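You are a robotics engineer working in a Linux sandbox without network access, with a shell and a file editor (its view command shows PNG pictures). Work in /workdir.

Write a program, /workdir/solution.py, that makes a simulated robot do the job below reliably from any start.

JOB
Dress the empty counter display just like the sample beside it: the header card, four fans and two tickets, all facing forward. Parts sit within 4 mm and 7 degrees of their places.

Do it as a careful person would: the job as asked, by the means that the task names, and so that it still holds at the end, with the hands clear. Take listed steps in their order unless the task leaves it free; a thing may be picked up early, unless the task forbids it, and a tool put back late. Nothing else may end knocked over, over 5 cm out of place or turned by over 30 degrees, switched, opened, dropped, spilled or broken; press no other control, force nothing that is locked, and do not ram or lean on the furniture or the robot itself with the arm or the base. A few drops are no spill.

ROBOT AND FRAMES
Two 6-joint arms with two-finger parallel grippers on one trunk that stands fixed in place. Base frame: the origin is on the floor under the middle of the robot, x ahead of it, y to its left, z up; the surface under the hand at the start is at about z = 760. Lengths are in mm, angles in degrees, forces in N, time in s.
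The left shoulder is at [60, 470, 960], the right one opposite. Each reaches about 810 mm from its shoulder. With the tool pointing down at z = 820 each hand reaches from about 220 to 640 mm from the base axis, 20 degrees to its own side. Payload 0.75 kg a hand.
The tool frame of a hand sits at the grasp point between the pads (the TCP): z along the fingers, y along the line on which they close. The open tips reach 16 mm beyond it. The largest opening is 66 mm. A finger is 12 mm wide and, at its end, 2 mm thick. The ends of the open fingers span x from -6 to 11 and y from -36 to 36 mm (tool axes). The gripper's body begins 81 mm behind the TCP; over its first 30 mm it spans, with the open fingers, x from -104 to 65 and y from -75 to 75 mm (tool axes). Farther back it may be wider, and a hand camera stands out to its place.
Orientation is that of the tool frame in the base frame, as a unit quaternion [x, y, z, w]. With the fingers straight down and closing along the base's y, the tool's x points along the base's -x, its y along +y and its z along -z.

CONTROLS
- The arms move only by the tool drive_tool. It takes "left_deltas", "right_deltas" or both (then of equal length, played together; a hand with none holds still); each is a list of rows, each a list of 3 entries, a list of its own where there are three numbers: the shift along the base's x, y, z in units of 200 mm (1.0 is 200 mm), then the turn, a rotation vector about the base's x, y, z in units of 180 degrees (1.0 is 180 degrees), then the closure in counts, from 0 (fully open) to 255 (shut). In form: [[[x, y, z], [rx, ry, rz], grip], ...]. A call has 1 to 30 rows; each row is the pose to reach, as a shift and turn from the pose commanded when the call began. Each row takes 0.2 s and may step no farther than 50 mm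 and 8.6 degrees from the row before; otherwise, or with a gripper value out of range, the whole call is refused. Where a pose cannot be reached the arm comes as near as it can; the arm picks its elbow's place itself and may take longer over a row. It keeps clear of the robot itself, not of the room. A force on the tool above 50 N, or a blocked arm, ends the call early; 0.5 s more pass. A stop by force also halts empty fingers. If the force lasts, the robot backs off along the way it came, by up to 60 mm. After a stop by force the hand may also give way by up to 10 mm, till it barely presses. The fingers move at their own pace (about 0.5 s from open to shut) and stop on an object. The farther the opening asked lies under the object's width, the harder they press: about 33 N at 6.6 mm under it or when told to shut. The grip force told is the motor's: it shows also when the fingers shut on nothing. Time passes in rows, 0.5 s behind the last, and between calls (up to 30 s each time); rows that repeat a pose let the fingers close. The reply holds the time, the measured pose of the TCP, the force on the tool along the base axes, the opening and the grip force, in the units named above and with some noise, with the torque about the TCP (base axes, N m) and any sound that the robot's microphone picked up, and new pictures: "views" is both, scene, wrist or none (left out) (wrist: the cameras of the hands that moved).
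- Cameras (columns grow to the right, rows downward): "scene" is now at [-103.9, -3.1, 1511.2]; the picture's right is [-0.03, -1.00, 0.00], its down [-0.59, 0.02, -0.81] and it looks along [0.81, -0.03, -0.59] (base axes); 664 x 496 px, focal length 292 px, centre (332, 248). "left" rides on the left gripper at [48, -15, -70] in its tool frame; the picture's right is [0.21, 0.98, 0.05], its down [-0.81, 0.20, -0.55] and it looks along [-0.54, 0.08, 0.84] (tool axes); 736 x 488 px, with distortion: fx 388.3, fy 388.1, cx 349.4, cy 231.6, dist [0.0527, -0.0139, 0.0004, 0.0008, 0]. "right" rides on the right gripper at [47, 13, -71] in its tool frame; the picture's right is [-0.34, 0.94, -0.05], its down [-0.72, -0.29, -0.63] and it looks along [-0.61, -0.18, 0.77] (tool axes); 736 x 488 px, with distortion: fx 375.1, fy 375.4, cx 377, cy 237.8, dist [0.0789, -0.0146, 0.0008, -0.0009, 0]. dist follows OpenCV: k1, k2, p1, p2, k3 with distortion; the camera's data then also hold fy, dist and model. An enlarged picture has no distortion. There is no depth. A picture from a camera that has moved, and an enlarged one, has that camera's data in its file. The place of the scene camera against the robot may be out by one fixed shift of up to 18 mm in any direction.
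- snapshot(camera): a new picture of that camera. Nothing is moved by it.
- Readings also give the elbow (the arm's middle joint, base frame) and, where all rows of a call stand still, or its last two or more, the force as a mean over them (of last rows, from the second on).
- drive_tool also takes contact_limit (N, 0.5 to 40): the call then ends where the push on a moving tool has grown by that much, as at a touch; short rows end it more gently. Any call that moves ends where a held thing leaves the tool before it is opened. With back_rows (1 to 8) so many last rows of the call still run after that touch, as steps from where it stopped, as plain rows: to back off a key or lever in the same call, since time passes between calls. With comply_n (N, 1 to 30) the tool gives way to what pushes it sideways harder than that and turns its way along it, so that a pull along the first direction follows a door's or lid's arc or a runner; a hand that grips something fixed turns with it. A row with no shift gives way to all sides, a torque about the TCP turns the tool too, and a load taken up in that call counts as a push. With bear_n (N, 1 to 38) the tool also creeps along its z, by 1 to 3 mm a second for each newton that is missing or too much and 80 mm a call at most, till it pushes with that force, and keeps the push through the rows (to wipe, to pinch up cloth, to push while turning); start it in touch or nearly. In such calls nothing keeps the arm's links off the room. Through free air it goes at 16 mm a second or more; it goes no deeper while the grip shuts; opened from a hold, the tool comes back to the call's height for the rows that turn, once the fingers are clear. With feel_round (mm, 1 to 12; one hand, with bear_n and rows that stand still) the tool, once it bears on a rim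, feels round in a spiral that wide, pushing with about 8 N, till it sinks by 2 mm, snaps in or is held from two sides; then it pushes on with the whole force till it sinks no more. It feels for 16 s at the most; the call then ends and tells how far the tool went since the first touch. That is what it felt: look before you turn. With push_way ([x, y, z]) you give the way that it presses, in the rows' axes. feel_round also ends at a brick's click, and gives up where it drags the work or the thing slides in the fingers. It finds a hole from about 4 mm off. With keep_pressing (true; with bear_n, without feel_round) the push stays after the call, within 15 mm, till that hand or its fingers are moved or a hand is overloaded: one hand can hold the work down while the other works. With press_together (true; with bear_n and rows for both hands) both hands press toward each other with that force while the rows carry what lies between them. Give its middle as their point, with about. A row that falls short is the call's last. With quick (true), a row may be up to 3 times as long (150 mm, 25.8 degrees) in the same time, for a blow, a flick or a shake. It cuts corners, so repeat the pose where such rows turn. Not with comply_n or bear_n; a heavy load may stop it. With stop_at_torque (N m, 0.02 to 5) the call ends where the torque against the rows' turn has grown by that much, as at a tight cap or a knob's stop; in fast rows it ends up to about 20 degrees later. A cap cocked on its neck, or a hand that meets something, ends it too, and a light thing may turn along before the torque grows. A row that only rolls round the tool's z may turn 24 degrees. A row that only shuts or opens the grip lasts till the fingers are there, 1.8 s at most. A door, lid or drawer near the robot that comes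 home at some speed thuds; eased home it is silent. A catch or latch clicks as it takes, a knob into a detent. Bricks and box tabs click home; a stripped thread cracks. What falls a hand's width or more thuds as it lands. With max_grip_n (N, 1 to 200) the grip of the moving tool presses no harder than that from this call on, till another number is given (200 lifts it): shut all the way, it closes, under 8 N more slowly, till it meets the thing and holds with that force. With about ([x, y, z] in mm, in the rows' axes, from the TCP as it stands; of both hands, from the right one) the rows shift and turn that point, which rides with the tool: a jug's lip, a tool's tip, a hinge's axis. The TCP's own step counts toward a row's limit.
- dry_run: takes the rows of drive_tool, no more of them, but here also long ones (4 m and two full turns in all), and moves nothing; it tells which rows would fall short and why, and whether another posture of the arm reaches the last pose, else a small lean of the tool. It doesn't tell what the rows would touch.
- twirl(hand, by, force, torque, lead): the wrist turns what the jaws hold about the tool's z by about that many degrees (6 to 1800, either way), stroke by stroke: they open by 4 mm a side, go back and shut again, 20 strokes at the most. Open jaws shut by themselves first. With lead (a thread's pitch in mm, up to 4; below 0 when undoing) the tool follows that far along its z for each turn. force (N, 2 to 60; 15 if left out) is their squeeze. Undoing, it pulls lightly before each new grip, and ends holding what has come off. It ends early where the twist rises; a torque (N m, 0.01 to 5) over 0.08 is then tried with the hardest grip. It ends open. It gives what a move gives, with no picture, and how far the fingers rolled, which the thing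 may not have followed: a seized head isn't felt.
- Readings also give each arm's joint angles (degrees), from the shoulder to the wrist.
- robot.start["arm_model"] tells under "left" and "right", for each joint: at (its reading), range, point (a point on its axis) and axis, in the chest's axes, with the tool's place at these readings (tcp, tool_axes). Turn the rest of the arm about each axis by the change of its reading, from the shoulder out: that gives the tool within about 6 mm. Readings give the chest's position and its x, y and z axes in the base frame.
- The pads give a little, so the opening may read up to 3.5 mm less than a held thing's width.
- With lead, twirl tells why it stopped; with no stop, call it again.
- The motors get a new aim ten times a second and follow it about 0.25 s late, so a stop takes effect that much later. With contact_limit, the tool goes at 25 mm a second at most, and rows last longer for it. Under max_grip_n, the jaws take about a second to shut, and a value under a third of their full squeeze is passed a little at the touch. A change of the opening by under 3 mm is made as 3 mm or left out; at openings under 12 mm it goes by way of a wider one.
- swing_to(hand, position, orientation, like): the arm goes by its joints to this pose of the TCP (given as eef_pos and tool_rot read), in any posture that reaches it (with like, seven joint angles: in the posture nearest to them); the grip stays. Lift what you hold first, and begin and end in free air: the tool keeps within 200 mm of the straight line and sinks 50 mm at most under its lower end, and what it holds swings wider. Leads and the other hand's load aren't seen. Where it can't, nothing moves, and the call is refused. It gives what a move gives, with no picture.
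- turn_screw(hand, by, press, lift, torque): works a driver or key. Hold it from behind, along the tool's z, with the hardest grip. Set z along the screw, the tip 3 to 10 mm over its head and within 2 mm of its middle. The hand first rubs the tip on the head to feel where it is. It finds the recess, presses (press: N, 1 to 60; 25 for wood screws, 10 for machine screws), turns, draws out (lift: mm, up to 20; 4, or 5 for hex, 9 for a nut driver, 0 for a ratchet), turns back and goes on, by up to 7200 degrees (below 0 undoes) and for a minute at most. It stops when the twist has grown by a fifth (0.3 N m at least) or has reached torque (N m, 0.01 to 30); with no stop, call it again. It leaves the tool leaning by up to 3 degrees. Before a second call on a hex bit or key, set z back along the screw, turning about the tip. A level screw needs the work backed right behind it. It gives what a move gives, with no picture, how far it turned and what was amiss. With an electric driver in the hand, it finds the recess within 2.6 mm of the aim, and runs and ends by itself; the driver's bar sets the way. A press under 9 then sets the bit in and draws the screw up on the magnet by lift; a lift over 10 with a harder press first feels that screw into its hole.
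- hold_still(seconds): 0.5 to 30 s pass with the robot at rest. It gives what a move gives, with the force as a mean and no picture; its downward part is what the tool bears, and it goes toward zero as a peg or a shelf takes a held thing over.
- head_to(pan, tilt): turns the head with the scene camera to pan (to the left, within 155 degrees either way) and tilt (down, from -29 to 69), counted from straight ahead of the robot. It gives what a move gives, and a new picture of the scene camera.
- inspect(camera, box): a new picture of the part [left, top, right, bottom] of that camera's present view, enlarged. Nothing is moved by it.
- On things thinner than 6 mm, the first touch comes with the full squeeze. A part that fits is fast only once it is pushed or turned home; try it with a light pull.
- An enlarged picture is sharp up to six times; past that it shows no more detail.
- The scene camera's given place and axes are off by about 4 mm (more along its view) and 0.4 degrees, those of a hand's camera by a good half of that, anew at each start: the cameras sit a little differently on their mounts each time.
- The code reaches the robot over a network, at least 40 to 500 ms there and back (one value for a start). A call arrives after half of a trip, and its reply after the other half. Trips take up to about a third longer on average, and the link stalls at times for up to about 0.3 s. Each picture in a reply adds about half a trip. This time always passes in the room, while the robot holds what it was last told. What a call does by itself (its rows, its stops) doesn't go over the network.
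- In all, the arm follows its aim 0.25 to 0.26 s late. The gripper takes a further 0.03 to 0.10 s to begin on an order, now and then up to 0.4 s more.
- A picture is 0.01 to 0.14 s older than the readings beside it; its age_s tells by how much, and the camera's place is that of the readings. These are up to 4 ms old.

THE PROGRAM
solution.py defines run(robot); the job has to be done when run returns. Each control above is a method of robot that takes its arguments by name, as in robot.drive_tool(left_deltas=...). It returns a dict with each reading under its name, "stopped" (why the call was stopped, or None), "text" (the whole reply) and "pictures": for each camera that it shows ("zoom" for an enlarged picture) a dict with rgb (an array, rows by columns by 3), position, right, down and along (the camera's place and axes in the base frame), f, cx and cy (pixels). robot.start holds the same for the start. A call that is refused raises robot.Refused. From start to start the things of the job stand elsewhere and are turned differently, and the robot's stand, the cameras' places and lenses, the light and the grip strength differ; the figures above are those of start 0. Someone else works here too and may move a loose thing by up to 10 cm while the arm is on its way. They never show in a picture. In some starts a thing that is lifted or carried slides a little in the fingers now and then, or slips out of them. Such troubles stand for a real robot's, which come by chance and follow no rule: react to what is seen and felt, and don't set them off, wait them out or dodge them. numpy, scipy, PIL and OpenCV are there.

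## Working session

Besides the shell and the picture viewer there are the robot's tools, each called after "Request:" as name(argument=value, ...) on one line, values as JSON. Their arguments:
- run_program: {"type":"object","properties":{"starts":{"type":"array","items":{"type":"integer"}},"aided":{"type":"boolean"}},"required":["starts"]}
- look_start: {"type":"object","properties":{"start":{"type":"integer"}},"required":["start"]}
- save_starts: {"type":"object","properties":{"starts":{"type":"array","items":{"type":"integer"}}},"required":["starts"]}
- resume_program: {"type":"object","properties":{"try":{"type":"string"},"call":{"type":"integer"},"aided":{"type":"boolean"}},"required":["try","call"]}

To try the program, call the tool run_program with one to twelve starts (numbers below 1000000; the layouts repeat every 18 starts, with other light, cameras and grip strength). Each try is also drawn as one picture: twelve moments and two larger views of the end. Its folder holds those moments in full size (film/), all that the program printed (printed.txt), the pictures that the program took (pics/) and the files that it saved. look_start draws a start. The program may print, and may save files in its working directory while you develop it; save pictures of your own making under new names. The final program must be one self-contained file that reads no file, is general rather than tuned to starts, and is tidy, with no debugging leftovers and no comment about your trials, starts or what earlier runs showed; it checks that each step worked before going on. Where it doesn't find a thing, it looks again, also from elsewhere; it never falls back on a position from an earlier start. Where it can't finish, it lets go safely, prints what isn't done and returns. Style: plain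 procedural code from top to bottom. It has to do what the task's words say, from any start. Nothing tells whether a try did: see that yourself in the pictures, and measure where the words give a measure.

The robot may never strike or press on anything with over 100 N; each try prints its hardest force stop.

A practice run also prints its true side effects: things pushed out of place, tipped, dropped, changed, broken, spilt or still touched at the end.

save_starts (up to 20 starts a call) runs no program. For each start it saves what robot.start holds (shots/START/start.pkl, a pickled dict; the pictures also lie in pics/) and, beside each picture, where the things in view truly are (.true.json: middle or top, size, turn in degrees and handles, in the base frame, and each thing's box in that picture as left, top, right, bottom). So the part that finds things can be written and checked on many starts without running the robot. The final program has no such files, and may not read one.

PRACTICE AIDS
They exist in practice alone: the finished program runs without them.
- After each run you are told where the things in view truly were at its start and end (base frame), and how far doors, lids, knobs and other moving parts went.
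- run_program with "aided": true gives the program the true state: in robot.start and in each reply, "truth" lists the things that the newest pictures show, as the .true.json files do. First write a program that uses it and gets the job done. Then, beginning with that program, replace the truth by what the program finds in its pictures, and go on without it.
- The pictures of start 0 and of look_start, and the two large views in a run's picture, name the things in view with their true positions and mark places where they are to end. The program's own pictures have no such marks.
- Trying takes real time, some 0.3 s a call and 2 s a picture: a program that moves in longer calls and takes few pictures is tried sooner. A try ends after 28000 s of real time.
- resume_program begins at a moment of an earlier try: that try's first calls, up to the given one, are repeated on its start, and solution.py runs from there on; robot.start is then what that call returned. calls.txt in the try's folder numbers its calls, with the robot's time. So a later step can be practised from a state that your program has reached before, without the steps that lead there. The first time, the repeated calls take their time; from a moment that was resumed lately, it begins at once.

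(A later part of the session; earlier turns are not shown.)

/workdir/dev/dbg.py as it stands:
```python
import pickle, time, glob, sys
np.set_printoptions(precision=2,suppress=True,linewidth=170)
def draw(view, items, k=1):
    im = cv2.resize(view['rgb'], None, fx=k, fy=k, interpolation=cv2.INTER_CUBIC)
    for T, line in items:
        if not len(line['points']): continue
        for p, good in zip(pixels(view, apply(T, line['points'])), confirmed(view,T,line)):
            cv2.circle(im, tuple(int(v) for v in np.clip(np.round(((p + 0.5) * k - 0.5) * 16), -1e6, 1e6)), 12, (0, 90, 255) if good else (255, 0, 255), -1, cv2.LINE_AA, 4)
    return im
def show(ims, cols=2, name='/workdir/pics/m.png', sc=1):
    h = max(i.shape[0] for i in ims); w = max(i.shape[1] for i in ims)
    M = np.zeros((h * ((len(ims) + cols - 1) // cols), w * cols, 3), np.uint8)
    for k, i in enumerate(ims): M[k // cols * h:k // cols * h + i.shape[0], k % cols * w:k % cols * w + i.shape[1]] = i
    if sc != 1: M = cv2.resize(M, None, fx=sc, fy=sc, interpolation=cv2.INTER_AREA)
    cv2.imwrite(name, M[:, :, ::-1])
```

Request:
run_program(starts=[324,328,329,331,332,333,338,342,347,349,351,356])

```text
start 324: the program ran to its end; ended at 1142 s after 647 calls; force stops 0; side effects: none; picture: runs/037_start324/film.png
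truly, at the start (base frame, mm): display plinth middle [644.0, 132.0, 778.0], turned -88.0 degrees; header card middle [630.0, -177.0, 877.0], turned -91.0 degrees; display fan middle [530.0, 187.0, 783.0], turned -97.0 degrees; display fan middle [412.0, -165.0, 783.0], turned -107.0 degrees; display fan middle [608.0, 431.0, 783.0], turned -73.0 degrees; display fan middle [436.0, 25.0, 783.0], turned -98.0 degrees; shelf ticket middle [557.0, -222.0, 788.0], turned -91.0 degrees; shelf ticket middle [558.0, -130.0, 788.0], turned -91.0 degrees; card rest middle [593.0, -177.0, 775.0], turned -91.0 degrees
truly, at the end (base frame, mm): display plinth middle [608.0, 110.0, 778.0], turned -106.0 degrees; header card middle [647.0, 98.0, 879.0], turned -106.0 degrees; display fan middle [630.0, 199.0, 851.0], turned -107.0 degrees; display fan middle [613.0, 140.0, 851.0], turned -106.0 degrees; display fan middle [596.0, 81.0, 851.0], turned -104.0 degrees; display fan middle [579.0, 23.0, 851.0], turned -106.0 degrees; shelf ticket middle [592.0, 177.0, 790.0], turned -106.0 degrees; shelf ticket middle [558.0, 60.0, 790.0], turned -106.0 degrees
truly, parts that move: carton flap turns from 0 (shut) to 150 (open) degrees: 125 at the start, 125 to 125 on the way, 125 at the end; carton flap turns from 0 (shut) to 150 (open) degrees: 125 at the start, 125 to 125 on the way, 125 at the end; carton flap turns from 0 (shut) to 150 (open) degrees: 125 at the start, 125 to 125 on the way, 125 at the end; carton flap turns from 0 (shut) to 150 (open) degrees: 125 at the start, 125 to 125 on the way, 125 at the end
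Looking again: the fan 2 is not to be seen.
Setback: the right hand missed the rest.
The display is dressed.

start 328: the program ran to its end; ended at 1090 s after 525 calls; force stops 0; side effects: none; picture: runs/037_start328/film.png
truly, at the start (base frame, mm): display plinth middle [544.0, -18.0, 778.0], turned -85.0 degrees; header card middle [628.0, -272.0, 880.0], turned -67.0 degrees; display fan middle [339.0, 333.0, 783.0], turned 72.0 degrees; display fan middle [432.0, -67.0, 783.0], turned -84.0 degrees; display fan middle [417.0, 128.0, 783.0], turned -94.0 degrees; display fan middle [427.0, -281.0, 783.0], turned 128.0 degrees; shelf ticket middle [578.0, -344.0, 788.0], turned -67.0 degrees; shelf ticket middle [541.0, -257.0, 788.0], turned -67.0 degrees; carton flap middle [400.0, 530.0, 978.0], turned to 125.0 degrees (shut 0.0, open 150.0)
truly, at the end (base frame, mm): display plinth middle [544.0, -19.0, 778.0], turned -85.0 degrees; header card middle [586.0, -15.0, 882.0], turned -85.0 degrees; display fan middle [533.0, 75.0, 853.0], turned -85.0 degrees; display fan middle [538.0, 12.0, 853.0], turned -85.0 degrees; display fan middle [543.0, -51.0, 853.0], turned -85.0 degrees; display fan middle [548.0, -112.0, 853.0], turned -86.0 degrees; shelf ticket middle [503.0, 40.0, 790.0], turned -86.0 degrees; shelf ticket middle [514.0, -84.0, 790.0], turned -85.0 degrees; carton flap middle [400.0, 530.0, 978.0], turned to 125.0 degrees (shut 0.0, open 150.0); carton flap middle [427.0, 675.0, 978.0], turned to 125.0 degrees (shut 0.0, open 150.0); carton flap middle [410.0, 774.0, 978.0], turned to 125.0 degrees (shut 0.0, open 150.0); fan carton middle [446.0, 555.0, 854.0], turned 119.0 degrees; fan carton middle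 [473.0, 699.0, 854.0], turned 118.0 degrees
truly, parts that move: carton flap turns from 0 (shut) to 150 (open) degrees: 125 at the start, 125 to 125 on the way, 125 at the end; carton flap turns from 0 (shut) to 150 (open) degrees: 125 at the start, 125 to 125 on the way, 125 at the end; carton flap turns from 0 (shut) to 150 (open) degrees: 125 at the start, 125 to 125 on the way, 125 at the end; carton flap turns from 0 (shut) to 150 (open) degrees: 125 at the start, 125 to 125 on the way, 125 at the end
The display is dressed.

start 329: the program ran to its end; ended at 921 s after 534 calls; force stops 0; side effects: none; picture: runs/037_start329/film.png
truly, at the start (base frame, mm): display plinth middle [587.0, 196.0, 784.0], turned -72.0 degrees; header card middle [629.0, -92.0, 886.0], turned -80.0 degrees; display fan middle [437.0, 12.0, 789.0], turned -87.0 degrees; display fan middle [464.0, 254.0, 789.0], turned -83.0 degrees; display fan middle [453.0, -187.0, 789.0], turned -84.0 degrees; display fan middle [440.0, 462.0, 789.0], turned -81.0 degrees; shelf ticket middle [564.0, -152.0, 795.0], turned -80.0 degrees; shelf ticket middle [547.0, -59.0, 795.0], turned -80.0 degrees; card rest middle [591.0, -99.0, 781.0], turned -80.0 degrees
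truly, at the end (base frame, mm): display plinth middle [588.0, 196.0, 784.0], turned -72.0 degrees; header card middle [627.0, 209.0, 888.0], turned -72.0 degrees; display fan middle [555.0, 285.0, 859.0], turned -73.0 degrees; display fan middle [575.0, 225.0, 859.0], turned -73.0 degrees; display fan middle [594.0, 165.0, 859.0], turned -72.0 degrees; display fan middle [613.0, 105.0, 859.0], turned -71.0 degrees; shelf ticket middle [535.0, 244.0, 796.0], turned -72.0 degrees; shelf ticket middle [573.0, 125.0, 796.0], turned -73.0 degrees; carton flap middle [451.0, 738.0, 984.0], turned to 125.0 degrees (shut 0.0, open 150.0); carton flap middle [508.0, 809.0, 984.0], turned to 125.0 degrees (shut 0.0, open 150.0)
truly, parts that move: carton flap turns from 0 (shut) to 150 (open) degrees: 125 at the start, 125 to 125 on the way, 125 at the end; carton flap turns from 0 (shut) to 150 (open) degrees: 125 at the start, 125 to 125 on the way, 125 at the end; carton flap turns from 0 (shut) to 150 (open) degrees: 125 at the start, 125 to 125 on the way, 125 at the end; carton flap turns from 0 (shut) to 150 (open) degrees: 125 at the start, 125 to 125 on the way, 125 at the end
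The display is dressed.

start 331: the program ran to its end; ended at 862 s after 437 calls; force stops 0; side effects: none; picture: runs/037_start331/film.png
truly, at the start (base frame, mm): display plinth middle [607.0, 150.0, 777.0], turned -100.0 degrees; header card middle [549.0, -160.0, 881.0], turned -98.0 degrees; display fan middle [419.0, 227.0, 781.0], turned -91.0 degrees; display fan middle [516.0, 480.0, 781.0], turned -67.0 degrees; display fan middle [508.0, 288.0, 781.0], turned -99.0 degrees; display fan middle [370.0, -57.0, 781.0], turned -117.0 degrees; shelf ticket middle [467.0, -198.0, 787.0], turned -98.0 degrees; shelf ticket middle [480.0, -102.0, 787.0], turned -98.0 degrees; card rest middle [510.0, -155.0, 774.0], turned -98.0 degrees
truly, at the end (base frame, mm): display plinth middle [570.0, 127.0, 777.0], turned -83.0 degrees; header card middle [611.0, 132.0, 882.0], turned -83.0 degrees; display fan middle [556.0, 221.0, 853.0], turned -82.0 degrees; display fan middle [563.0, 158.0, 853.0], turned -83.0 degrees; display fan middle [571.0, 96.0, 853.0], turned -83.0 degrees; display fan middle [579.0, 32.0, 853.0], turned -84.0 degrees; shelf ticket middle [527.0, 185.0, 789.0], turned -83.0 degrees; shelf ticket middle [542.0, 59.0, 789.0], turned -83.0 degrees
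truly, parts that move: carton flap turns from 0 (shut) to 150 (open) degrees: 125 at the start, 125 to 125 on the way, 125 at the end; carton flap turns from 0 (shut) to 150 (open) degrees: 125 at the start, 125 to 125 on the way, 125 at the end; carton flap turns from 0 (shut) to 150 (open) degrees: 125 at the start, 125 to 125 on the way, 125 at the end; carton flap turns from 0 (shut) to 150 (open) degrees: 125 at the start, 125 to 125 on the way, 125 at the end
The display is dressed.

start 332: the program ran to its end; ended at 1071 s after 523 calls; force stops 0; side effects: none; picture: runs/037_start332/film.png
truly, at the start (base frame, mm): display plinth middle [560.0, 140.0, 778.0], turned -93.0 degrees; header card middle [671.0, -199.0, 892.0], turned -89.0 degrees; display fan middle [429.0, 421.0, 783.0], turned -107.0 degrees; display fan middle [426.0, 208.0, 783.0], turned -93.0 degrees; display fan middle [476.0, -229.0, 783.0], turned -82.0 degrees; display fan middle [435.0, -12.0, 783.0], turned -93.0 degrees; shelf ticket middle [588.0, -254.0, 789.0], turned -89.0 degrees; shelf ticket middle [586.0, -147.0, 789.0], turned -89.0 degrees; card rest middle [627.0, -200.0, 774.0], turned -89.0 degrees
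truly, at the end (base frame, mm): display plinth middle [536.0, 102.0, 778.0], turned -99.0 degrees; header card middle [582.0, 93.0, 894.0], turned -99.0 degrees; display fan middle [549.0, 207.0, 862.0], turned -99.0 degrees; display fan middle [538.0, 136.0, 862.0], turned -99.0 degrees; display fan middle [526.0, 68.0, 862.0], turned -99.0 degrees; display fan middle [516.0, -2.0, 862.0], turned -99.0 degrees; shelf ticket middle [508.0, 177.0, 791.0], turned -99.0 degrees; shelf ticket middle [485.0, 39.0, 791.0], turned -99.0 degrees; carton flap middle [459.0, 783.0, 975.0], turned to 125.0 degrees (shut 0.0, open 150.0); carton flap middle [537.0, 695.0, 975.0], turned to 125.0 degrees (shut 0.0, open 150.0)
truly, parts that move: carton flap turns from 0 (shut) to 150 (open) degrees: 125 at the start, 125 to 125 on the way, 125 at the end; carton flap turns from 0 (shut) to 150 (open) degrees: 125 at the start, 125 to 125 on the way, 125 at the end; carton flap turns from 0 (shut) to 150 (open) degrees: 125 at the start, 125 to 125 on the way, 125 at the end; carton flap turns from 0 (shut) to 150 (open) degrees: 125 at the start, 125 to 125 on the way, 125 at the end
The display is dressed.

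start 333: the program ran to its end; ended at 1043 s after 521 calls; force stops 0; side effects: none; picture: runs/037_start333/film.png
truly, at the start (base frame, mm): display plinth middle [612.0, -38.0, 790.0], turned -90.0 degrees; header card middle [667.0, -331.0, 905.0], turned -90.0 degrees; display fan middle [468.0, 79.0, 796.0], turned 84.0 degrees; display fan middle [488.0, -147.0, 796.0], turned -86.0 degrees; display fan middle [498.0, 283.0, 796.0], turned -94.0 degrees; display fan middle [501.0, -367.0, 796.0], turned 104.0 degrees; shelf ticket middle [584.0, -384.0, 802.0], turned -90.0 degrees; shelf ticket middle [584.0, -278.0, 802.0], turned -90.0 degrees
truly, at the end (base frame, mm): display plinth middle [572.0, -36.0, 790.0], turned -80.0 degrees; header card middle [615.0, -29.0, 907.0], turned -80.0 degrees; display fan middle [550.0, 66.0, 874.0], turned -80.0 degrees; display fan middle [562.0, -3.0, 874.0], turned -80.0 degrees; display fan middle [575.0, -72.0, 874.0], turned -80.0 degrees; display fan middle [586.0, -141.0, 874.0], turned -80.0 degrees; shelf ticket middle [520.0, 25.0, 804.0], turned -80.0 degrees; shelf ticket middle [545.0, -112.0, 804.0], turned -80.0 degrees
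truly, parts that move: carton flap turns from 0 (shut) to 150 (open) degrees: 125 at the start, 125 to 125 on the way, 125 at the end; carton flap turns from 0 (shut) to 150 (open) degrees: 125 at the start, 125 to 125 on the way, 125 at the end; carton flap turns from 0 (shut) to 150 (open) degrees: 125 at the start, 125 to 125 on the way, 125 at the end; carton flap turns from 0 (shut) to 150 (open) degrees: 125 at the start, 125 to 125 on the way, 125 at the end
The display is dressed.

start 338: the program ran to its end; ended at 1040 s after 599 calls; force stops 0; side effects: none; picture: runs/037_start338/film.png
truly, at the start (base frame, mm): display plinth middle [631.0, 103.0, 780.0], turned -115.0 degrees; header card middle [643.0, -271.0, 883.0], turned -88.0 degrees; display fan middle [474.0, -11.0, 785.0], turned -95.0 degrees; display fan middle [478.0, 204.0, 785.0], turned 70.0 degrees; display fan middle [598.0, 426.0, 785.0], turned -91.0 degrees; display fan middle [447.0, -265.0, 785.0], turned 93.0 degrees; shelf ticket middle [570.0, -322.0, 791.0], turned -88.0 degrees; shelf ticket middle [566.0, -226.0, 791.0], turned -88.0 degrees
truly, at the end (base frame, mm): display plinth middle [592.0, 83.0, 780.0], turned -104.0 degrees; header card middle [633.0, 72.0, 885.0], turned -104.0 degrees; display fan middle [611.0, 176.0, 856.0], turned -105.0 degrees; display fan middle [596.0, 114.0, 856.0], turned -106.0 degrees; display fan middle [581.0, 53.0, 856.0], turned -104.0 degrees; display fan middle [566.0, -8.0, 856.0], turned -103.0 degrees; shelf ticket middle [572.0, 152.0, 793.0], turned -104.0 degrees; shelf ticket middle [542.0, 31.0, 793.0], turned -104.0 degrees
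truly, parts that move: carton flap turns from 0 (shut) to 150 (open) degrees: 125 at the start, 125 to 125 on the way, 125 at the end; carton flap turns from 0 (shut) to 150 (open) degrees: 125 at the start, 125 to 125 on the way, 125 at the end; carton flap turns from 0 (shut) to 150 (open) degrees: 125 at the start, 125 to 125 on the way, 125 at the end; carton flap turns from 0 (shut) to 150 (open) degrees: 125 at the start, 125 to 125 on the way, 125 at the end
Setback: the fan 1 is not where it was.
The display is dressed.

start 342: the program ran to its end; ended at 1257 s after 600 calls; force stops 0; side effects: none; picture: runs/037_start342/film.png
truly, at the start (base frame, mm): display plinth middle [644.0, 132.0, 778.0], turned -88.0 degrees; header card middle [630.0, -177.0, 877.0], turned -91.0 degrees; display fan middle [530.0, 187.0, 783.0], turned -97.0 degrees; display fan middle [413.0, -165.0, 783.0], turned -107.0 degrees; display fan middle [608.0, 431.0, 783.0], turned -73.0 degrees; display fan middle [436.0, 25.0, 783.0], turned -98.0 degrees; shelf ticket middle [557.0, -222.0, 788.0], turned -91.0 degrees; shelf ticket middle [559.0, -130.0, 788.0], turned -91.0 degrees; card rest middle [593.0, -177.0, 775.0], turned -91.0 degrees
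truly, at the end (base frame, mm): display plinth middle [609.0, 112.0, 778.0], turned -106.0 degrees; header card middle [645.0, 101.0, 879.0], turned -106.0 degrees; display fan middle [631.0, 201.0, 851.0], turned -107.0 degrees; display fan middle [614.0, 142.0, 851.0], turned -106.0 degrees; display fan middle [598.0, 83.0, 851.0], turned -105.0 degrees; display fan middle [581.0, 25.0, 851.0], turned -106.0 degrees; shelf ticket middle [592.0, 179.0, 790.0], turned -106.0 degrees; shelf ticket middle [559.0, 62.0, 790.0], turned -106.0 degrees
truly, parts that move: carton flap turns from 0 (shut) to 150 (open) degrees: 125 at the start, 125 to 125 on the way, 125 at the end; carton flap turns from 0 (shut) to 150 (open) degrees: 125 at the start, 125 to 125 on the way, 125 at the end
The display is dressed.

start 347: the program ran to its end; ended at 899 s after 510 calls; force stops 0; side effects: none; picture: runs/037_start347/film.png
truly, at the start (base frame, mm): display plinth middle [587.0, 196.0, 784.0], turned -72.0 degrees; header card middle [629.0, -92.0, 886.0], turned -80.0 degrees; display fan middle [437.0, 12.0, 789.0], turned -87.0 degrees; display fan middle [464.0, 253.0, 789.0], turned -83.0 degrees; display fan middle [453.0, -187.0, 789.0], turned -84.0 degrees; display fan middle [440.0, 462.0, 789.0], turned -81.0 degrees; shelf ticket middle [564.0, -152.0, 795.0], turned -80.0 degrees; shelf ticket middle [547.0, -59.0, 795.0], turned -80.0 degrees
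truly, at the end (base frame, mm): display plinth middle [587.0, 196.0, 784.0], turned -72.0 degrees; header card middle [630.0, 209.0, 888.0], turned -72.0 degrees; display fan middle [556.0, 284.0, 859.0], turned -72.0 degrees; display fan middle [575.0, 224.0, 859.0], turned -74.0 degrees; display fan middle [594.0, 164.0, 859.0], turned -72.0 degrees; display fan middle [612.0, 105.0, 859.0], turned -71.0 degrees; shelf ticket middle [534.0, 244.0, 796.0], turned -72.0 degrees; shelf ticket middle [573.0, 124.0, 796.0], turned -73.0 degrees; carton flap middle [451.0, 738.0, 984.0], turned to 125.0 degrees (shut 0.0, open 150.0); carton flap middle [508.0, 809.0, 984.0], turned to 125.0 degrees (shut 0.0, open 150.0)
truly, parts that move: carton flap turns from 0 (shut) to 150 (open) degrees: 125 at the start, 125 to 125 on the way, 125 at the end; carton flap turns from 0 (shut) to 150 (open) degrees: 125 at the start, 125 to 125 on the way, 125 at the end; carton flap turns from 0 (shut) to 150 (open) degrees: 125 at the start, 125 to 125 on the way, 125 at the end; carton flap turns from 0 (shut) to 150 (open) degrees: 125 at the start, 125 to 125 on the way, 125 at the end
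The display is dressed.

start 349: the program ran to its end; ended at 853 s after 439 calls; force stops 0; side effects: none; picture: runs/037_start349/film.png
truly, at the start (base frame, mm): display plinth middle [607.0, 150.0, 777.0], turned -99.0 degrees; header card middle [549.0, -160.0, 881.0], turned -98.0 degrees; display fan middle [419.0, 227.0, 781.0], turned -91.0 degrees; display fan middle [516.0, 480.0, 781.0], turned -67.0 degrees; display fan middle [508.0, 288.0, 781.0], turned -99.0 degrees; display fan middle [370.0, -56.0, 781.0], turned -117.0 degrees; shelf ticket middle [467.0, -197.0, 787.0], turned -98.0 degrees; shelf ticket middle [480.0, -102.0, 787.0], turned -98.0 degrees; card rest middle [510.0, -155.0, 774.0], turned -98.0 degrees
truly, at the end (base frame, mm): display plinth middle [570.0, 126.0, 777.0], turned -85.0 degrees; header card middle [613.0, 131.0, 882.0], turned -85.0 degrees; display fan middle [558.0, 221.0, 853.0], turned -85.0 degrees; display fan middle [564.0, 157.0, 853.0], turned -85.0 degrees; display fan middle [570.0, 94.0, 853.0], turned -85.0 degrees; display fan middle [575.0, 31.0, 853.0], turned -85.0 degrees; shelf ticket middle [528.0, 186.0, 789.0], turned -85.0 degrees; shelf ticket middle [540.0, 59.0, 789.0], turned -85.0 degrees
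truly, parts that move: carton flap turns from 0 (shut) to 150 (open) degrees: 125 at the start, 125 to 125 on the way, 125 at the end; carton flap turns from 0 (shut) to 150 (open) degrees: 125 at the start, 125 to 125 on the way, 125 at the end; carton flap turns from 0 (shut) to 150 (open) degrees: 125 at the start, 125 to 125 on the way, 125 at the end; carton flap turns from 0 (shut) to 150 (open) degrees: 125 at the start, 125 to 125 on the way, 125 at the end
The display is dressed.

start 351: the program ran to its end; ended at 1263 s after 699 calls; force stops 0; side effects: none; picture: runs/037_start351/film.png
truly, at the start (base frame, mm): display plinth middle [612.0, -38.0, 790.0], turned -90.0 degrees; header card middle [667.0, -331.0, 905.0], turned -90.0 degrees; display fan middle [468.0, 79.0, 796.0], turned 84.0 degrees; display fan middle [488.0, -146.0, 796.0], turned -86.0 degrees; display fan middle [498.0, 283.0, 796.0], turned -94.0 degrees; display fan middle [501.0, -367.0, 796.0], turned 104.0 degrees; shelf ticket middle [584.0, -384.0, 802.0], turned -90.0 degrees; shelf ticket middle [584.0, -278.0, 802.0], turned -90.0 degrees; card rest middle [624.0, -331.0, 787.0], turned -90.0 degrees
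truly, at the end (base frame, mm): display plinth middle [574.0, -38.0, 790.0], turned -81.0 degrees; header card middle [617.0, -32.0, 907.0], turned -81.0 degrees; display fan middle [553.0, 66.0, 874.0], turned -82.0 degrees; display fan middle [565.0, -4.0, 874.0], turned -81.0 degrees; display fan middle [576.0, -74.0, 874.0], turned -81.0 degrees; display fan middle [587.0, -142.0, 874.0], turned -80.0 degrees; shelf ticket middle [523.0, 24.0, 804.0], turned -81.0 degrees; shelf ticket middle [546.0, -113.0, 804.0], turned -81.0 degrees
truly, parts that move: carton flap turns from 0 (shut) to 150 (open) degrees: 125 at the start, 125 to 125 on the way, 125 at the end; carton flap turns from 0 (shut) to 150 (open) degrees: 125 at the start, 125 to 125 on the way, 125 at the end; carton flap turns from 0 (shut) to 150 (open) degrees: 125 at the start, 125 to 125 on the way, 125 at the end; carton flap turns from 0 (shut) to 150 (open) degrees: 125 at the start, 125 to 125 on the way, 125 at the end
Setback: the ticket 1 is not where it was.
Setback: the ticket 1 is not where it was.
Setback: the ticket 1 is not where it was.
Setback: the ticket 1 is not where it was.
Setback: the ticket 1 is not where it was.
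Not done: ticket 1.

start 356: the program ran to its end; ended at 1133 s after 548 calls; force stops 0; side effects: none; picture: runs/037_start356/film.png
truly, at the start (base frame, mm): display plinth middle [631.0, 103.0, 780.0], turned -115.0 degrees; header card middle [643.0, -271.0, 883.0], turned -88.0 degrees; display fan middle [474.0, -10.0, 785.0], turned -95.0 degrees; display fan middle [478.0, 204.0, 785.0], turned 70.0 degrees; display fan middle [598.0, 426.0, 785.0], turned -91.0 degrees; display fan middle [448.0, -265.0, 785.0], turned 93.0 degrees; shelf ticket middle [570.0, -322.0, 791.0], turned -88.0 degrees; shelf ticket middle [566.0, -226.0, 791.0], turned -88.0 degrees; card rest middle [604.0, -273.0, 777.0], turned -88.0 degrees
truly, at the end (base frame, mm): display plinth middle [592.0, 85.0, 780.0], turned -103.0 degrees; header card middle [633.0, 75.0, 885.0], turned -103.0 degrees; display fan middle [609.0, 178.0, 856.0], turned -103.0 degrees; display fan middle [596.0, 117.0, 856.0], turned -105.0 degrees; display fan middle [582.0, 56.0, 856.0], turned -103.0 degrees; display fan middle [568.0, -7.0, 856.0], turned -102.0 degrees; shelf ticket middle [571.0, 155.0, 793.0], turned -102.0 degrees; shelf ticket middle [543.0, 32.0, 793.0], turned -103.0 degrees
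truly, parts that move: carton flap turns from 0 (shut) to 150 (open) degrees: 125 at the start, 125 to 125 on the way, 125 at the end; carton flap turns from 0 (shut) to 150 (open) degrees: 125 at the start, 125 to 125 on the way, 125 at the end; carton flap turns from 0 (shut) to 150 (open) degrees: 125 at the start, 125 to 125 on the way, 125 at the end; carton flap turns from 0 (shut) to 150 (open) degrees: 125 at the start, 125 to 125 on the way, 125 at the end
The display is dressed.
```

```bash
cd /workdir && grep -n -E "STOCK|SETBACK|PICK|MISSING|DRAG|near ticket" runs/037_start351/dbg.txt | cut -c1-220 | tail -70; echo; grep -n -B22 -A6 "missed the rest" runs/037_start324/dbg.txt | cut -c1-200
```

```text
9: 197   38   15 #0 near ticket 1 0.5
10: 197   38   15 #0 near ticket 2 0.55
36: 302   52  132 #17 STOCK {}
38: 321   67  132 #17 DRAG ('plinth', 'right') [ -0.14 -42.98  -0.01   0.02  -0.    11.99]
60: 373   69  197 #25 STOCK {}
63: 377   73  197 #25 PICK ticket 1 6.2 right 12,32/-30^ 2
112: 494   80  295 #41 STOCK {'t1': ((0.5), (0.1))}
115: 502   84  295 #41 PICK ticket 2 3.9 right 0,32/-40^ 2
150: 578   90  363 #53 STOCK {'t1': ((0.5), (0.1)), 't2': ((0.6), (0.3))}
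153: 585   95  363 #53 DRAG ('rest', 'right') [  0.05   0.55  -0.    -0.     0.   -23.93]
174: 617   96  401 #61 STOCK {'t1': ((0.5), (0.1)), 't2': ((0.5), (0.3))}
177: 624  100  401 #61 PICK card 7.4 right 98,140/-75v 0
216: 718  106  502 #72 MISSING ['ticket 1']
227: 722  107  502 #77 near ticket 1 0.37
228: 723  107  502 #77 near ticket 1 0.38
230: 723  107  502 #78 STOCK {'cd': ((0.3), (1.1)), 't1': ((4.8), (0.3)), 't2': ((0.5), (0.2))}
233: 726  109  502 #78 PICK ticket 1 2.6 left -12,32/40v 2
258: 791  115  570 #85 MISSING ['ticket 1']
269: 796  116  570 #90 near ticket 1 0.38
270: 796  116  570 #90 near ticket 1 0.37
272: 796  116  570 #91 STOCK {'cd': ((0.3), (1.1)), 't1': ((4.5), (0.9)), 't2': ((0.6), (0.1))}
275: 800  118  570 #91 PICK ticket 1 3.0 left -12,32/40v 2
277: 806  119  582 #92 SETBACK the ticket 1 is not where it was
280: 811  119  590 #93 MISSING ['ticket 1']
291: 816  120  590 #98 near ticket 1 0.37
292: 816  120  590 #98 near ticket 1 0.37
294: 816  120  590 #99 STOCK {'cd': ((0.3), (1.1)), 't1': ((4.6), (0.7)), 't2': ((0.5), (0.1))}
297: 819  123  590 #99 PICK ticket 1 3.5 left 0,32/40v 2
299: 825  123  602 #100 SETBACK the ticket 1 is not where it was
312: 835  124  611 #106 STOCK {'cd': ((0.3), (1.1)), 't1': ((4.5), (0.8)), 't2': ((0.5), (0.2))}
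315: 837  126  611 #106 PICK ticket 1 4.0 left 0,32/40v 3.5
317: 843  127  622 #107 SETBACK the ticket 1 is not where it was
330: 852  128  630 #113 STOCK {'cd': ((0.3), (1.1)), 't1': ((4.0), (1.2)), 't2': ((0.5), (0.2))}
333: 854  130  630 #113 PICK ticket 1 4.2 left -12,32/40v 0
358: 916  136  693 #120 MISSING ['ticket 1']
369: 920  137  693 #125 near ticket 1 0.4
370: 921  137  693 #125 near ticket 1 0.42
372: 921  137  693 #126 STOCK {'cd': ((0.3), (1.2)), 't1': ((5.8), (0.2)), 't2': ((0.5), (0.3))}
375: 923  139  693 #126 PICK ticket 1 3.6 left -12,32/40v 5
377: 929  140  704 #127 SETBACK the ticket 1 is not where it was
390: 938  141  712 #133 STOCK {'cd': ((0.3), (1.2)), 't1': ((5.6), (0.2)), 't2': ((0.5), (0.2))}
393: 940  143  712 #133 PICK ticket 1 2.9 left -12,32/40v 0
395: 947  144  723 #134 SETBACK the ticket 1 is not where it was
408: 956  145  731 #140 STOCK {'cd': ((0.3), (1.2)), 't1': ((5.3), (0.4)), 't2': ((0.6), (0.2))}
411: 959  147  731 #140 PICK fan 3 3.0 left A78/30v 0
458:1055  154  836 #155 STOCK {'f3': ((0.3), (0.6)), 'cd': ((0.4), (1.2)), 't1': ((5.2), (0.5)), 't2': ((0.6), (0.2))}
461:1056  155  836 #155 PICK fan 1 6.0 right A60/40v 12
506:1160  162  951 #169 STOCK {'f1': ((2.2), (1.2)), 'f3': ((0.4), (0.7)), 'cd': ((0.5), (1.2)), 't1': ((5.1), (0.7)), 't2': ((0.7), (0.1))}
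509:1161  162  951 #169 PICK fan 2 8.9 right A78/-30^ 0
566:1304  171 1109 #186 STOCK {'f1': ((2.0), (1.2)), 'f2': ((0.6), (0.6)), 'f3': ((0.6), (0.7)), 'cd': ((0.5), (1.3)), 't1': ((5.0), (0.8)), 't2': ((0.6), (0.1))}
569:1304  171 1109 #186 PICK fan 4 6.9 right A78/30^ 0
624:1440  180 1262 #202 STOCK {'f1': ((2.0), (1.2)), 'f2': ((0.4), (0.6)), 'f3': ((0.9), (0.8)), 'f4': ((0.7), (0.7)), 'cd': ((0.5), (1.3)), 't1': ((5.0), (1.0)), 't2': ((0.6), (0.2))}

191- 769  132  467 #62 near plinth 0.62
192- 769  132  467 #62   fit s/ph 0.93(1881) s/t1 0.83(46) s/t2 1.00(45) | ph 0.81 t1 0.76 t2 1.00
193- 769  132  467 #63 near rest 0.42
194- 769  132  467 #63   fit s/rt 0.71(507) s/cd 0.96(925) | rt 0.60 cd 0.90
195- 770  132  467 #64 near fan 1 0.52
196- 770  132  467 #64   fit s/f1 0.88(417) | f1 0.81
197- 771  132  467 #65 near fan 2 0.19
198- 771  132  467 #65   fit s/f2 0.72(394) | f2 0.60
199- 771  132  467 #66 near fan 3 0.4
200- 771  132  467 #66   fit s/f3 0.88(438) | f3 0.80
201- 772  132  467 #67 near fan 4 0.49
202- 772  132  467 #67   fit s/f4 0.80(410) | f4 0.75
203- 772  132  467 #68 STOCK {'t1': ((1.5), (1.1)), 't2': ((0.7), (0.3))}
204- 777  136  467 #68 access plinth [3.61 2.42 1.95 1.88 2.44]
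205- 777  136  467 #68 access rest [40]
206- 778  137  467 #68 DRAG ('rest', 'right') [  0.33  -1.16   0.01  -0.01  -0.01 -17.65]
207- 785  137  479 #68   fit r/rt 0.69(251) | rt 0.63
208- 785  137  479 #69 before [ -5.71  -1.39 -13.3    0.99  -0.17   0.42]
209- 786  137  481 #69   fit r/rt 0.58(243) | rt 0.45
210- 786  137  481 #70 before [-0.76  0.21  2.44 -0.07 -0.04  0.45]
211- 789  137  484 #70 at [ 0.64 -0.27 -1.03  0.31 -0.1  -0.19]
212- 790  137  485 #70 shut 22.4 12.4
213: 790  137  485 #70 SETBACK the right hand missed the rest
214- 797  138  494 #70 near plinth 0.64
215- 797  138  494 #70   fit s/ph 0.93(1882) s/t1 0.84(45) s/t2 1.00(45) | ph 0.80 t1 0.79 t2 1.00
216- 798  138  494 #71 near rest 0.4
217- 798  138  494 #71   fit s/rt 0.69(507) s/cd 0.96(919) | rt 0.59 cd 0.90
218- 799  138  494 #72 near fan 1 0.52
219- 799  138  494 #72   fit s/f1 0.88(418) | f1 0.81
```

```bash
cd /workdir && sed -n 205,280p runs/037_start351/dbg.txt | cut -c1-200; ls runs/037_start351 | head -20; cat dev/mont.py; cat dev/env.py
```

```text
 689  104  472 #69   track [0. 0. 0.] 182 [-0.  0. -0.]
 690  105  472 #69   fit l/cd 0.39(109) r/ph 0.84(1021) r/cd 0.91(616) s/ph 0.87(1140) s/cd 1.00(1187) | cd 0.90 ph 0.83
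 690  105  472 #70 watch [ 1.45  1.32 41.61  0.42 -1.36 -0.06] [-0.    0.03  0.15  0.    0.02  0.01]
 693  105  476 #70   line [ 2.81  0.67 37.53 -0.12 -1.54  0.24]
 700  105  483 #70   in [ 1.38  0.52 19.39 -0.04 -0.58 -0.24]
 702  105  483 #70   track [0. 0. 0.] 186 [-0.  0. -0.]
 703  105  483 #70   fit l/cd 0.39(109) r/ph 0.74(939) r/cd 0.92(491) s/ph 0.85(948) s/cd 0.99(989) | cd 0.89 ph 0.78
 703  105  483 #71 watch [ 0.91  0.15 18.67 -0.17 -0.5  -0.24] [ 0.02  0.01  0.15  0.07  0.13 -0.03]
 706  105  486 #71   down [ 1.95  0.68  0.6   0.05 -0.34 -0.12]
 717  106  502 #71 near plinth 0.53
 718  106  502 #71   fit  | ph 0.85 cd 0.99 t1 0.41 t2 1.00
 718  106  502 #72 MISSING ['ticket 1']
 719  106  502 #72 near rest 0.48
 719  106  502 #72   fit s/rt 0.60(1005) | rt 0.58
 719  106  502 #73 near fan 1 0.62
 720  106  502 #73   fit s/f1 0.91(446) | f1 0.90
 720  106  502 #74 near fan 2 0.41
 720  106  502 #74   fit s/f2 0.79(529) | f2 0.69
 721  106  502 #75 near fan 3 0.53
 721  107  502 #75   fit s/f3 0.82(478) | f3 0.73
 722  107  502 #76 near fan 4 0.55
 722  107  502 #76   fit s/f4 0.86(467) | f4 0.83
 722  107  502 #77 near ticket 1 0.37
 723  107  502 #77 near ticket 1 0.38
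 723  107  502 #77   fit s/t1 0.98(53) | t1 0.95
 723  107  502 #78 STOCK {'cd': ((0.3), (1.1)), 't1': ((4.8), (0.3)), 't2': ((0.5), (0.2))}
 726  109  502 #78 access plinth [1.6  2.38 0.53 0.74 1.06]
 726  109  502 #78 access rest []
 726  109  502 #78 PICK ticket 1 2.6 left -12,32/40v 2
 732  110  514 #78   fit l/t1 0.56(55) l/ph 0.82(904) | t1 0.49 ph 0.77
 732  110  514 #79 before [  6.77  -3.59 -10.38   0.38   1.36  -1.27]
 734  110  516 #79   fit l/t1 0.61(62) l/ph 0.82(957) | t1 0.56 ph 0.77
 735  110  516 #80 before [-1.7  -1.2   1.64  0.09  1.64  0.19]
 737  110  521 #80 at [ 1.07  0.84  0.07 -0.06 -0.04 -0.06]
 739  110  522 #80 shut 1.2 2.1
 743  110  525 #80   track [-0.63 -1.27 -1.27] 39 [0. 0. 0.]
 743  111  525 #80   fit l/t1 0.97(40) s/t1 0.96(75) | t1 0.95
 743  111  525 #81 hold left ticket 1 1.2 [-0.42 -0.34  1.88 -0.49  2.13 -0.13]
 746  111  528 #81 viewpoint 3.2 [-0.61  0.23 -0.76] 289.0 28.0
 755  111  534 #81   track [-1.53 -1.53  0.  ] 61 [ 0. -0.  0.]
 756  112  534 #81   fit l/ph 0.82(1151) l/t1 0.91(33) r/ph 0.84(943) r/t1 0.97(35) s/ph 0.89(1295) s/t1 0.95(76) | ph 0.84 t1 0.91
 756  112  534 #82 watch [  2.09 -11.14  41.35   0.13  -5.52   0.36] [-0.4   0.1   0.48 -0.32  0.31 -0.32]
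 762  112  538 #82   track [0. 0. 0.] 58 [-0. -0. -0.]
 763  113  538 #82   fit l/ph 0.81(998) l/t1 0.90(31) r/ph 0.83(942) r/t1 0.97(33) s/ph 0.87(1295) s/t1 0.88(76) | ph 0.83 t1 0.85
 763  113  538 #83 watch [ 2.62  1.92 23.   -0.15 -5.71  0.42] [ 0.1   0.06  0.38 -0.21  0.2  -0.22]
 766  113  542 #83   line [ 1.81 -0.42 19.49  0.07 -6.14  0.1 ]
 774  113  549 #83   in [ 0.79  0.46  4.99 -0.07 -0.35  0.08]
 776  114  549 #83   track [0. 0. 0.] 31 [ 0. -0.  2.]
 777  115  549 #83   fit l/ph 0.77(770) l/t1 0.94(16) r/ph 0.85(917) r/t1 0.86(22) s/ph 0.85(1256) s/t1 0.91(43) | ph 0.82 t1 0.88
 777  115  549 #84 watch [ 0.2   0.5   4.82 -0.27  0.67  0.14] [-0.1   0.    0.16  0.02  1.   -0.14]
 781  115  552 #84   down [ 0.16  0.19  2.19  0.02 -0.04 -0.13]
 791  115  570 #84 near plinth 0.54
 791  115  570 #84   fit  | ph 0.84 cd 0.99 t1 0.41 t2 1.00
 791  115  570 #85 MISSING ['ticket 1']
 792  115  570 #85 near rest 0.48
 792  115  570 #85   fit s/rt 0.60(1005) | rt 0.58
 793  115  570 #86 near fan 1 0.62
 793  115  570 #86   fit s/f1 0.91(446) | f1 0.90
 794  115  570 #87 near fan 2 0.41
 794  115  570 #87   fit s/f2 0.78(530) | f2 0.68
 794  116  570 #88 near fan 3 0.53
 794  116  570 #88   fit s/f3 0.83(478) | f3 0.74
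 795  116  570 #89 near fan 4 0.55
 795  116  570 #89   fit s/f4 0.85(467) | f4 0.82
 796  116  570 #90 near ticket 1 0.38
 796  116  570 #90 near ticket 1 0.37
 796  116  570 #90   fit s/t1 0.97(62) | t1 0.93
 796  116  570 #91 STOCK {'cd': ((0.3), (1.1)), 't1': ((4.5), (0.9)), 't2': ((0.6), (0.1))}
 800  118  570 #91 access plinth [1.6  2.38 0.53 0.74 1.06]
 800  118  570 #91 access rest []
 800  118  570 #91 PICK ticket 1 3.0 left -12,32/40v 2
 806  119  582 #91   fit l/t1 0.32(59) l/ph 0.81(905) | t1 0.22 ph 0.79
 806  119  582 #92 SETBACK the ticket 1 is not where it was
 811  119  590 #92 near plinth 0.5
 811  119  590 #92   fit  | ph 0.85 cd 0.99 t1 0.42 t2 1.00
 811  119  590 #93 MISSING ['ticket 1']
calls.txt
dbg.txt
film
film.png
fit000_0.jpg
fit001_0.jpg
fit002_0.jpg
fit003_0.jpg
fit004_0.jpg
fit005_0.jpg
fit006_0.jpg
fit007_0.jpg
fit008_0.jpg
fit009_0.jpg
fit010_0.jpg
fit010_1.jpg
fit010_10.jpg
fit010_11.jpg
fit010_12.jpg
fit010_13.jpg
import sys
from PIL import Image, ImageDraw
def mont(out, files, cols=2, sc=1.0):
    ims=[Image.open(f).convert('RGB') for f in files]
    w=int(max(i.width for i in ims)*sc); h=int(max(i.height for i in ims)*sc)
    M=Image.new('RGB',(w*cols,h*((len(ims)+cols-1)//cols)))
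    for k,(i,f) in enumerate(zip(ims,files)):
        i=i.resize((int(i.width*sc),int(i.height*sc)),Image.LANCZOS)
        ImageDraw.Draw(i).text((3,3),f.split('/')[-1],fill=(255,255,0))
        M.paste(i,(w*(k%cols),h*(k//cols)))
    M.save(out)
if __name__=='__main__':
    mont('/workdir/pics/m.png',sys.argv[3:],int(sys.argv[1]),float(sys.argv[2]))
import glob,json
for f in sorted(glob.glob('/workdir/src/*.py'))+['/workdir/dev/z_debug.py','/workdir/dev/dbg.py']: exec(compile(open(f).read(),f,'exec'))
DBG['save']=False
class _W(dict):
    def __missing__(s,k):
        if k=='tries': return Counter()
        raise KeyError(k)
W=_W()
def loadpic(path):
    d=json.load(open(path[:-4]+'.json')); d['rgb']=cv2.imread(path)[:,:,::-1]; return d
def relab(o):
    if isinstance(o,dict):
        if 'rgb' in o and 'centre' in o: o['lab']=cv2.GaussianBlur(to_lab(o['rgb']),(0,0),0.7)
    elif isinstance(o,list):
        for v in o: relab(v)
def restore(path):
    w,data=pickle.load(open(glob.glob(path)[0],'rb')); W.clear(); W.update(w); W['tries']=Counter(w.get('tries',{})); relab(data)
    W['shapes']={'plinth': plinth_shape(), 'rest': rest_shape(), 'sample': sample_shape(), 'card': card_shape()}
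    for n,c in W['colours'].items(): W['shapes'][n]=coloured_shape(n)
    return data
```

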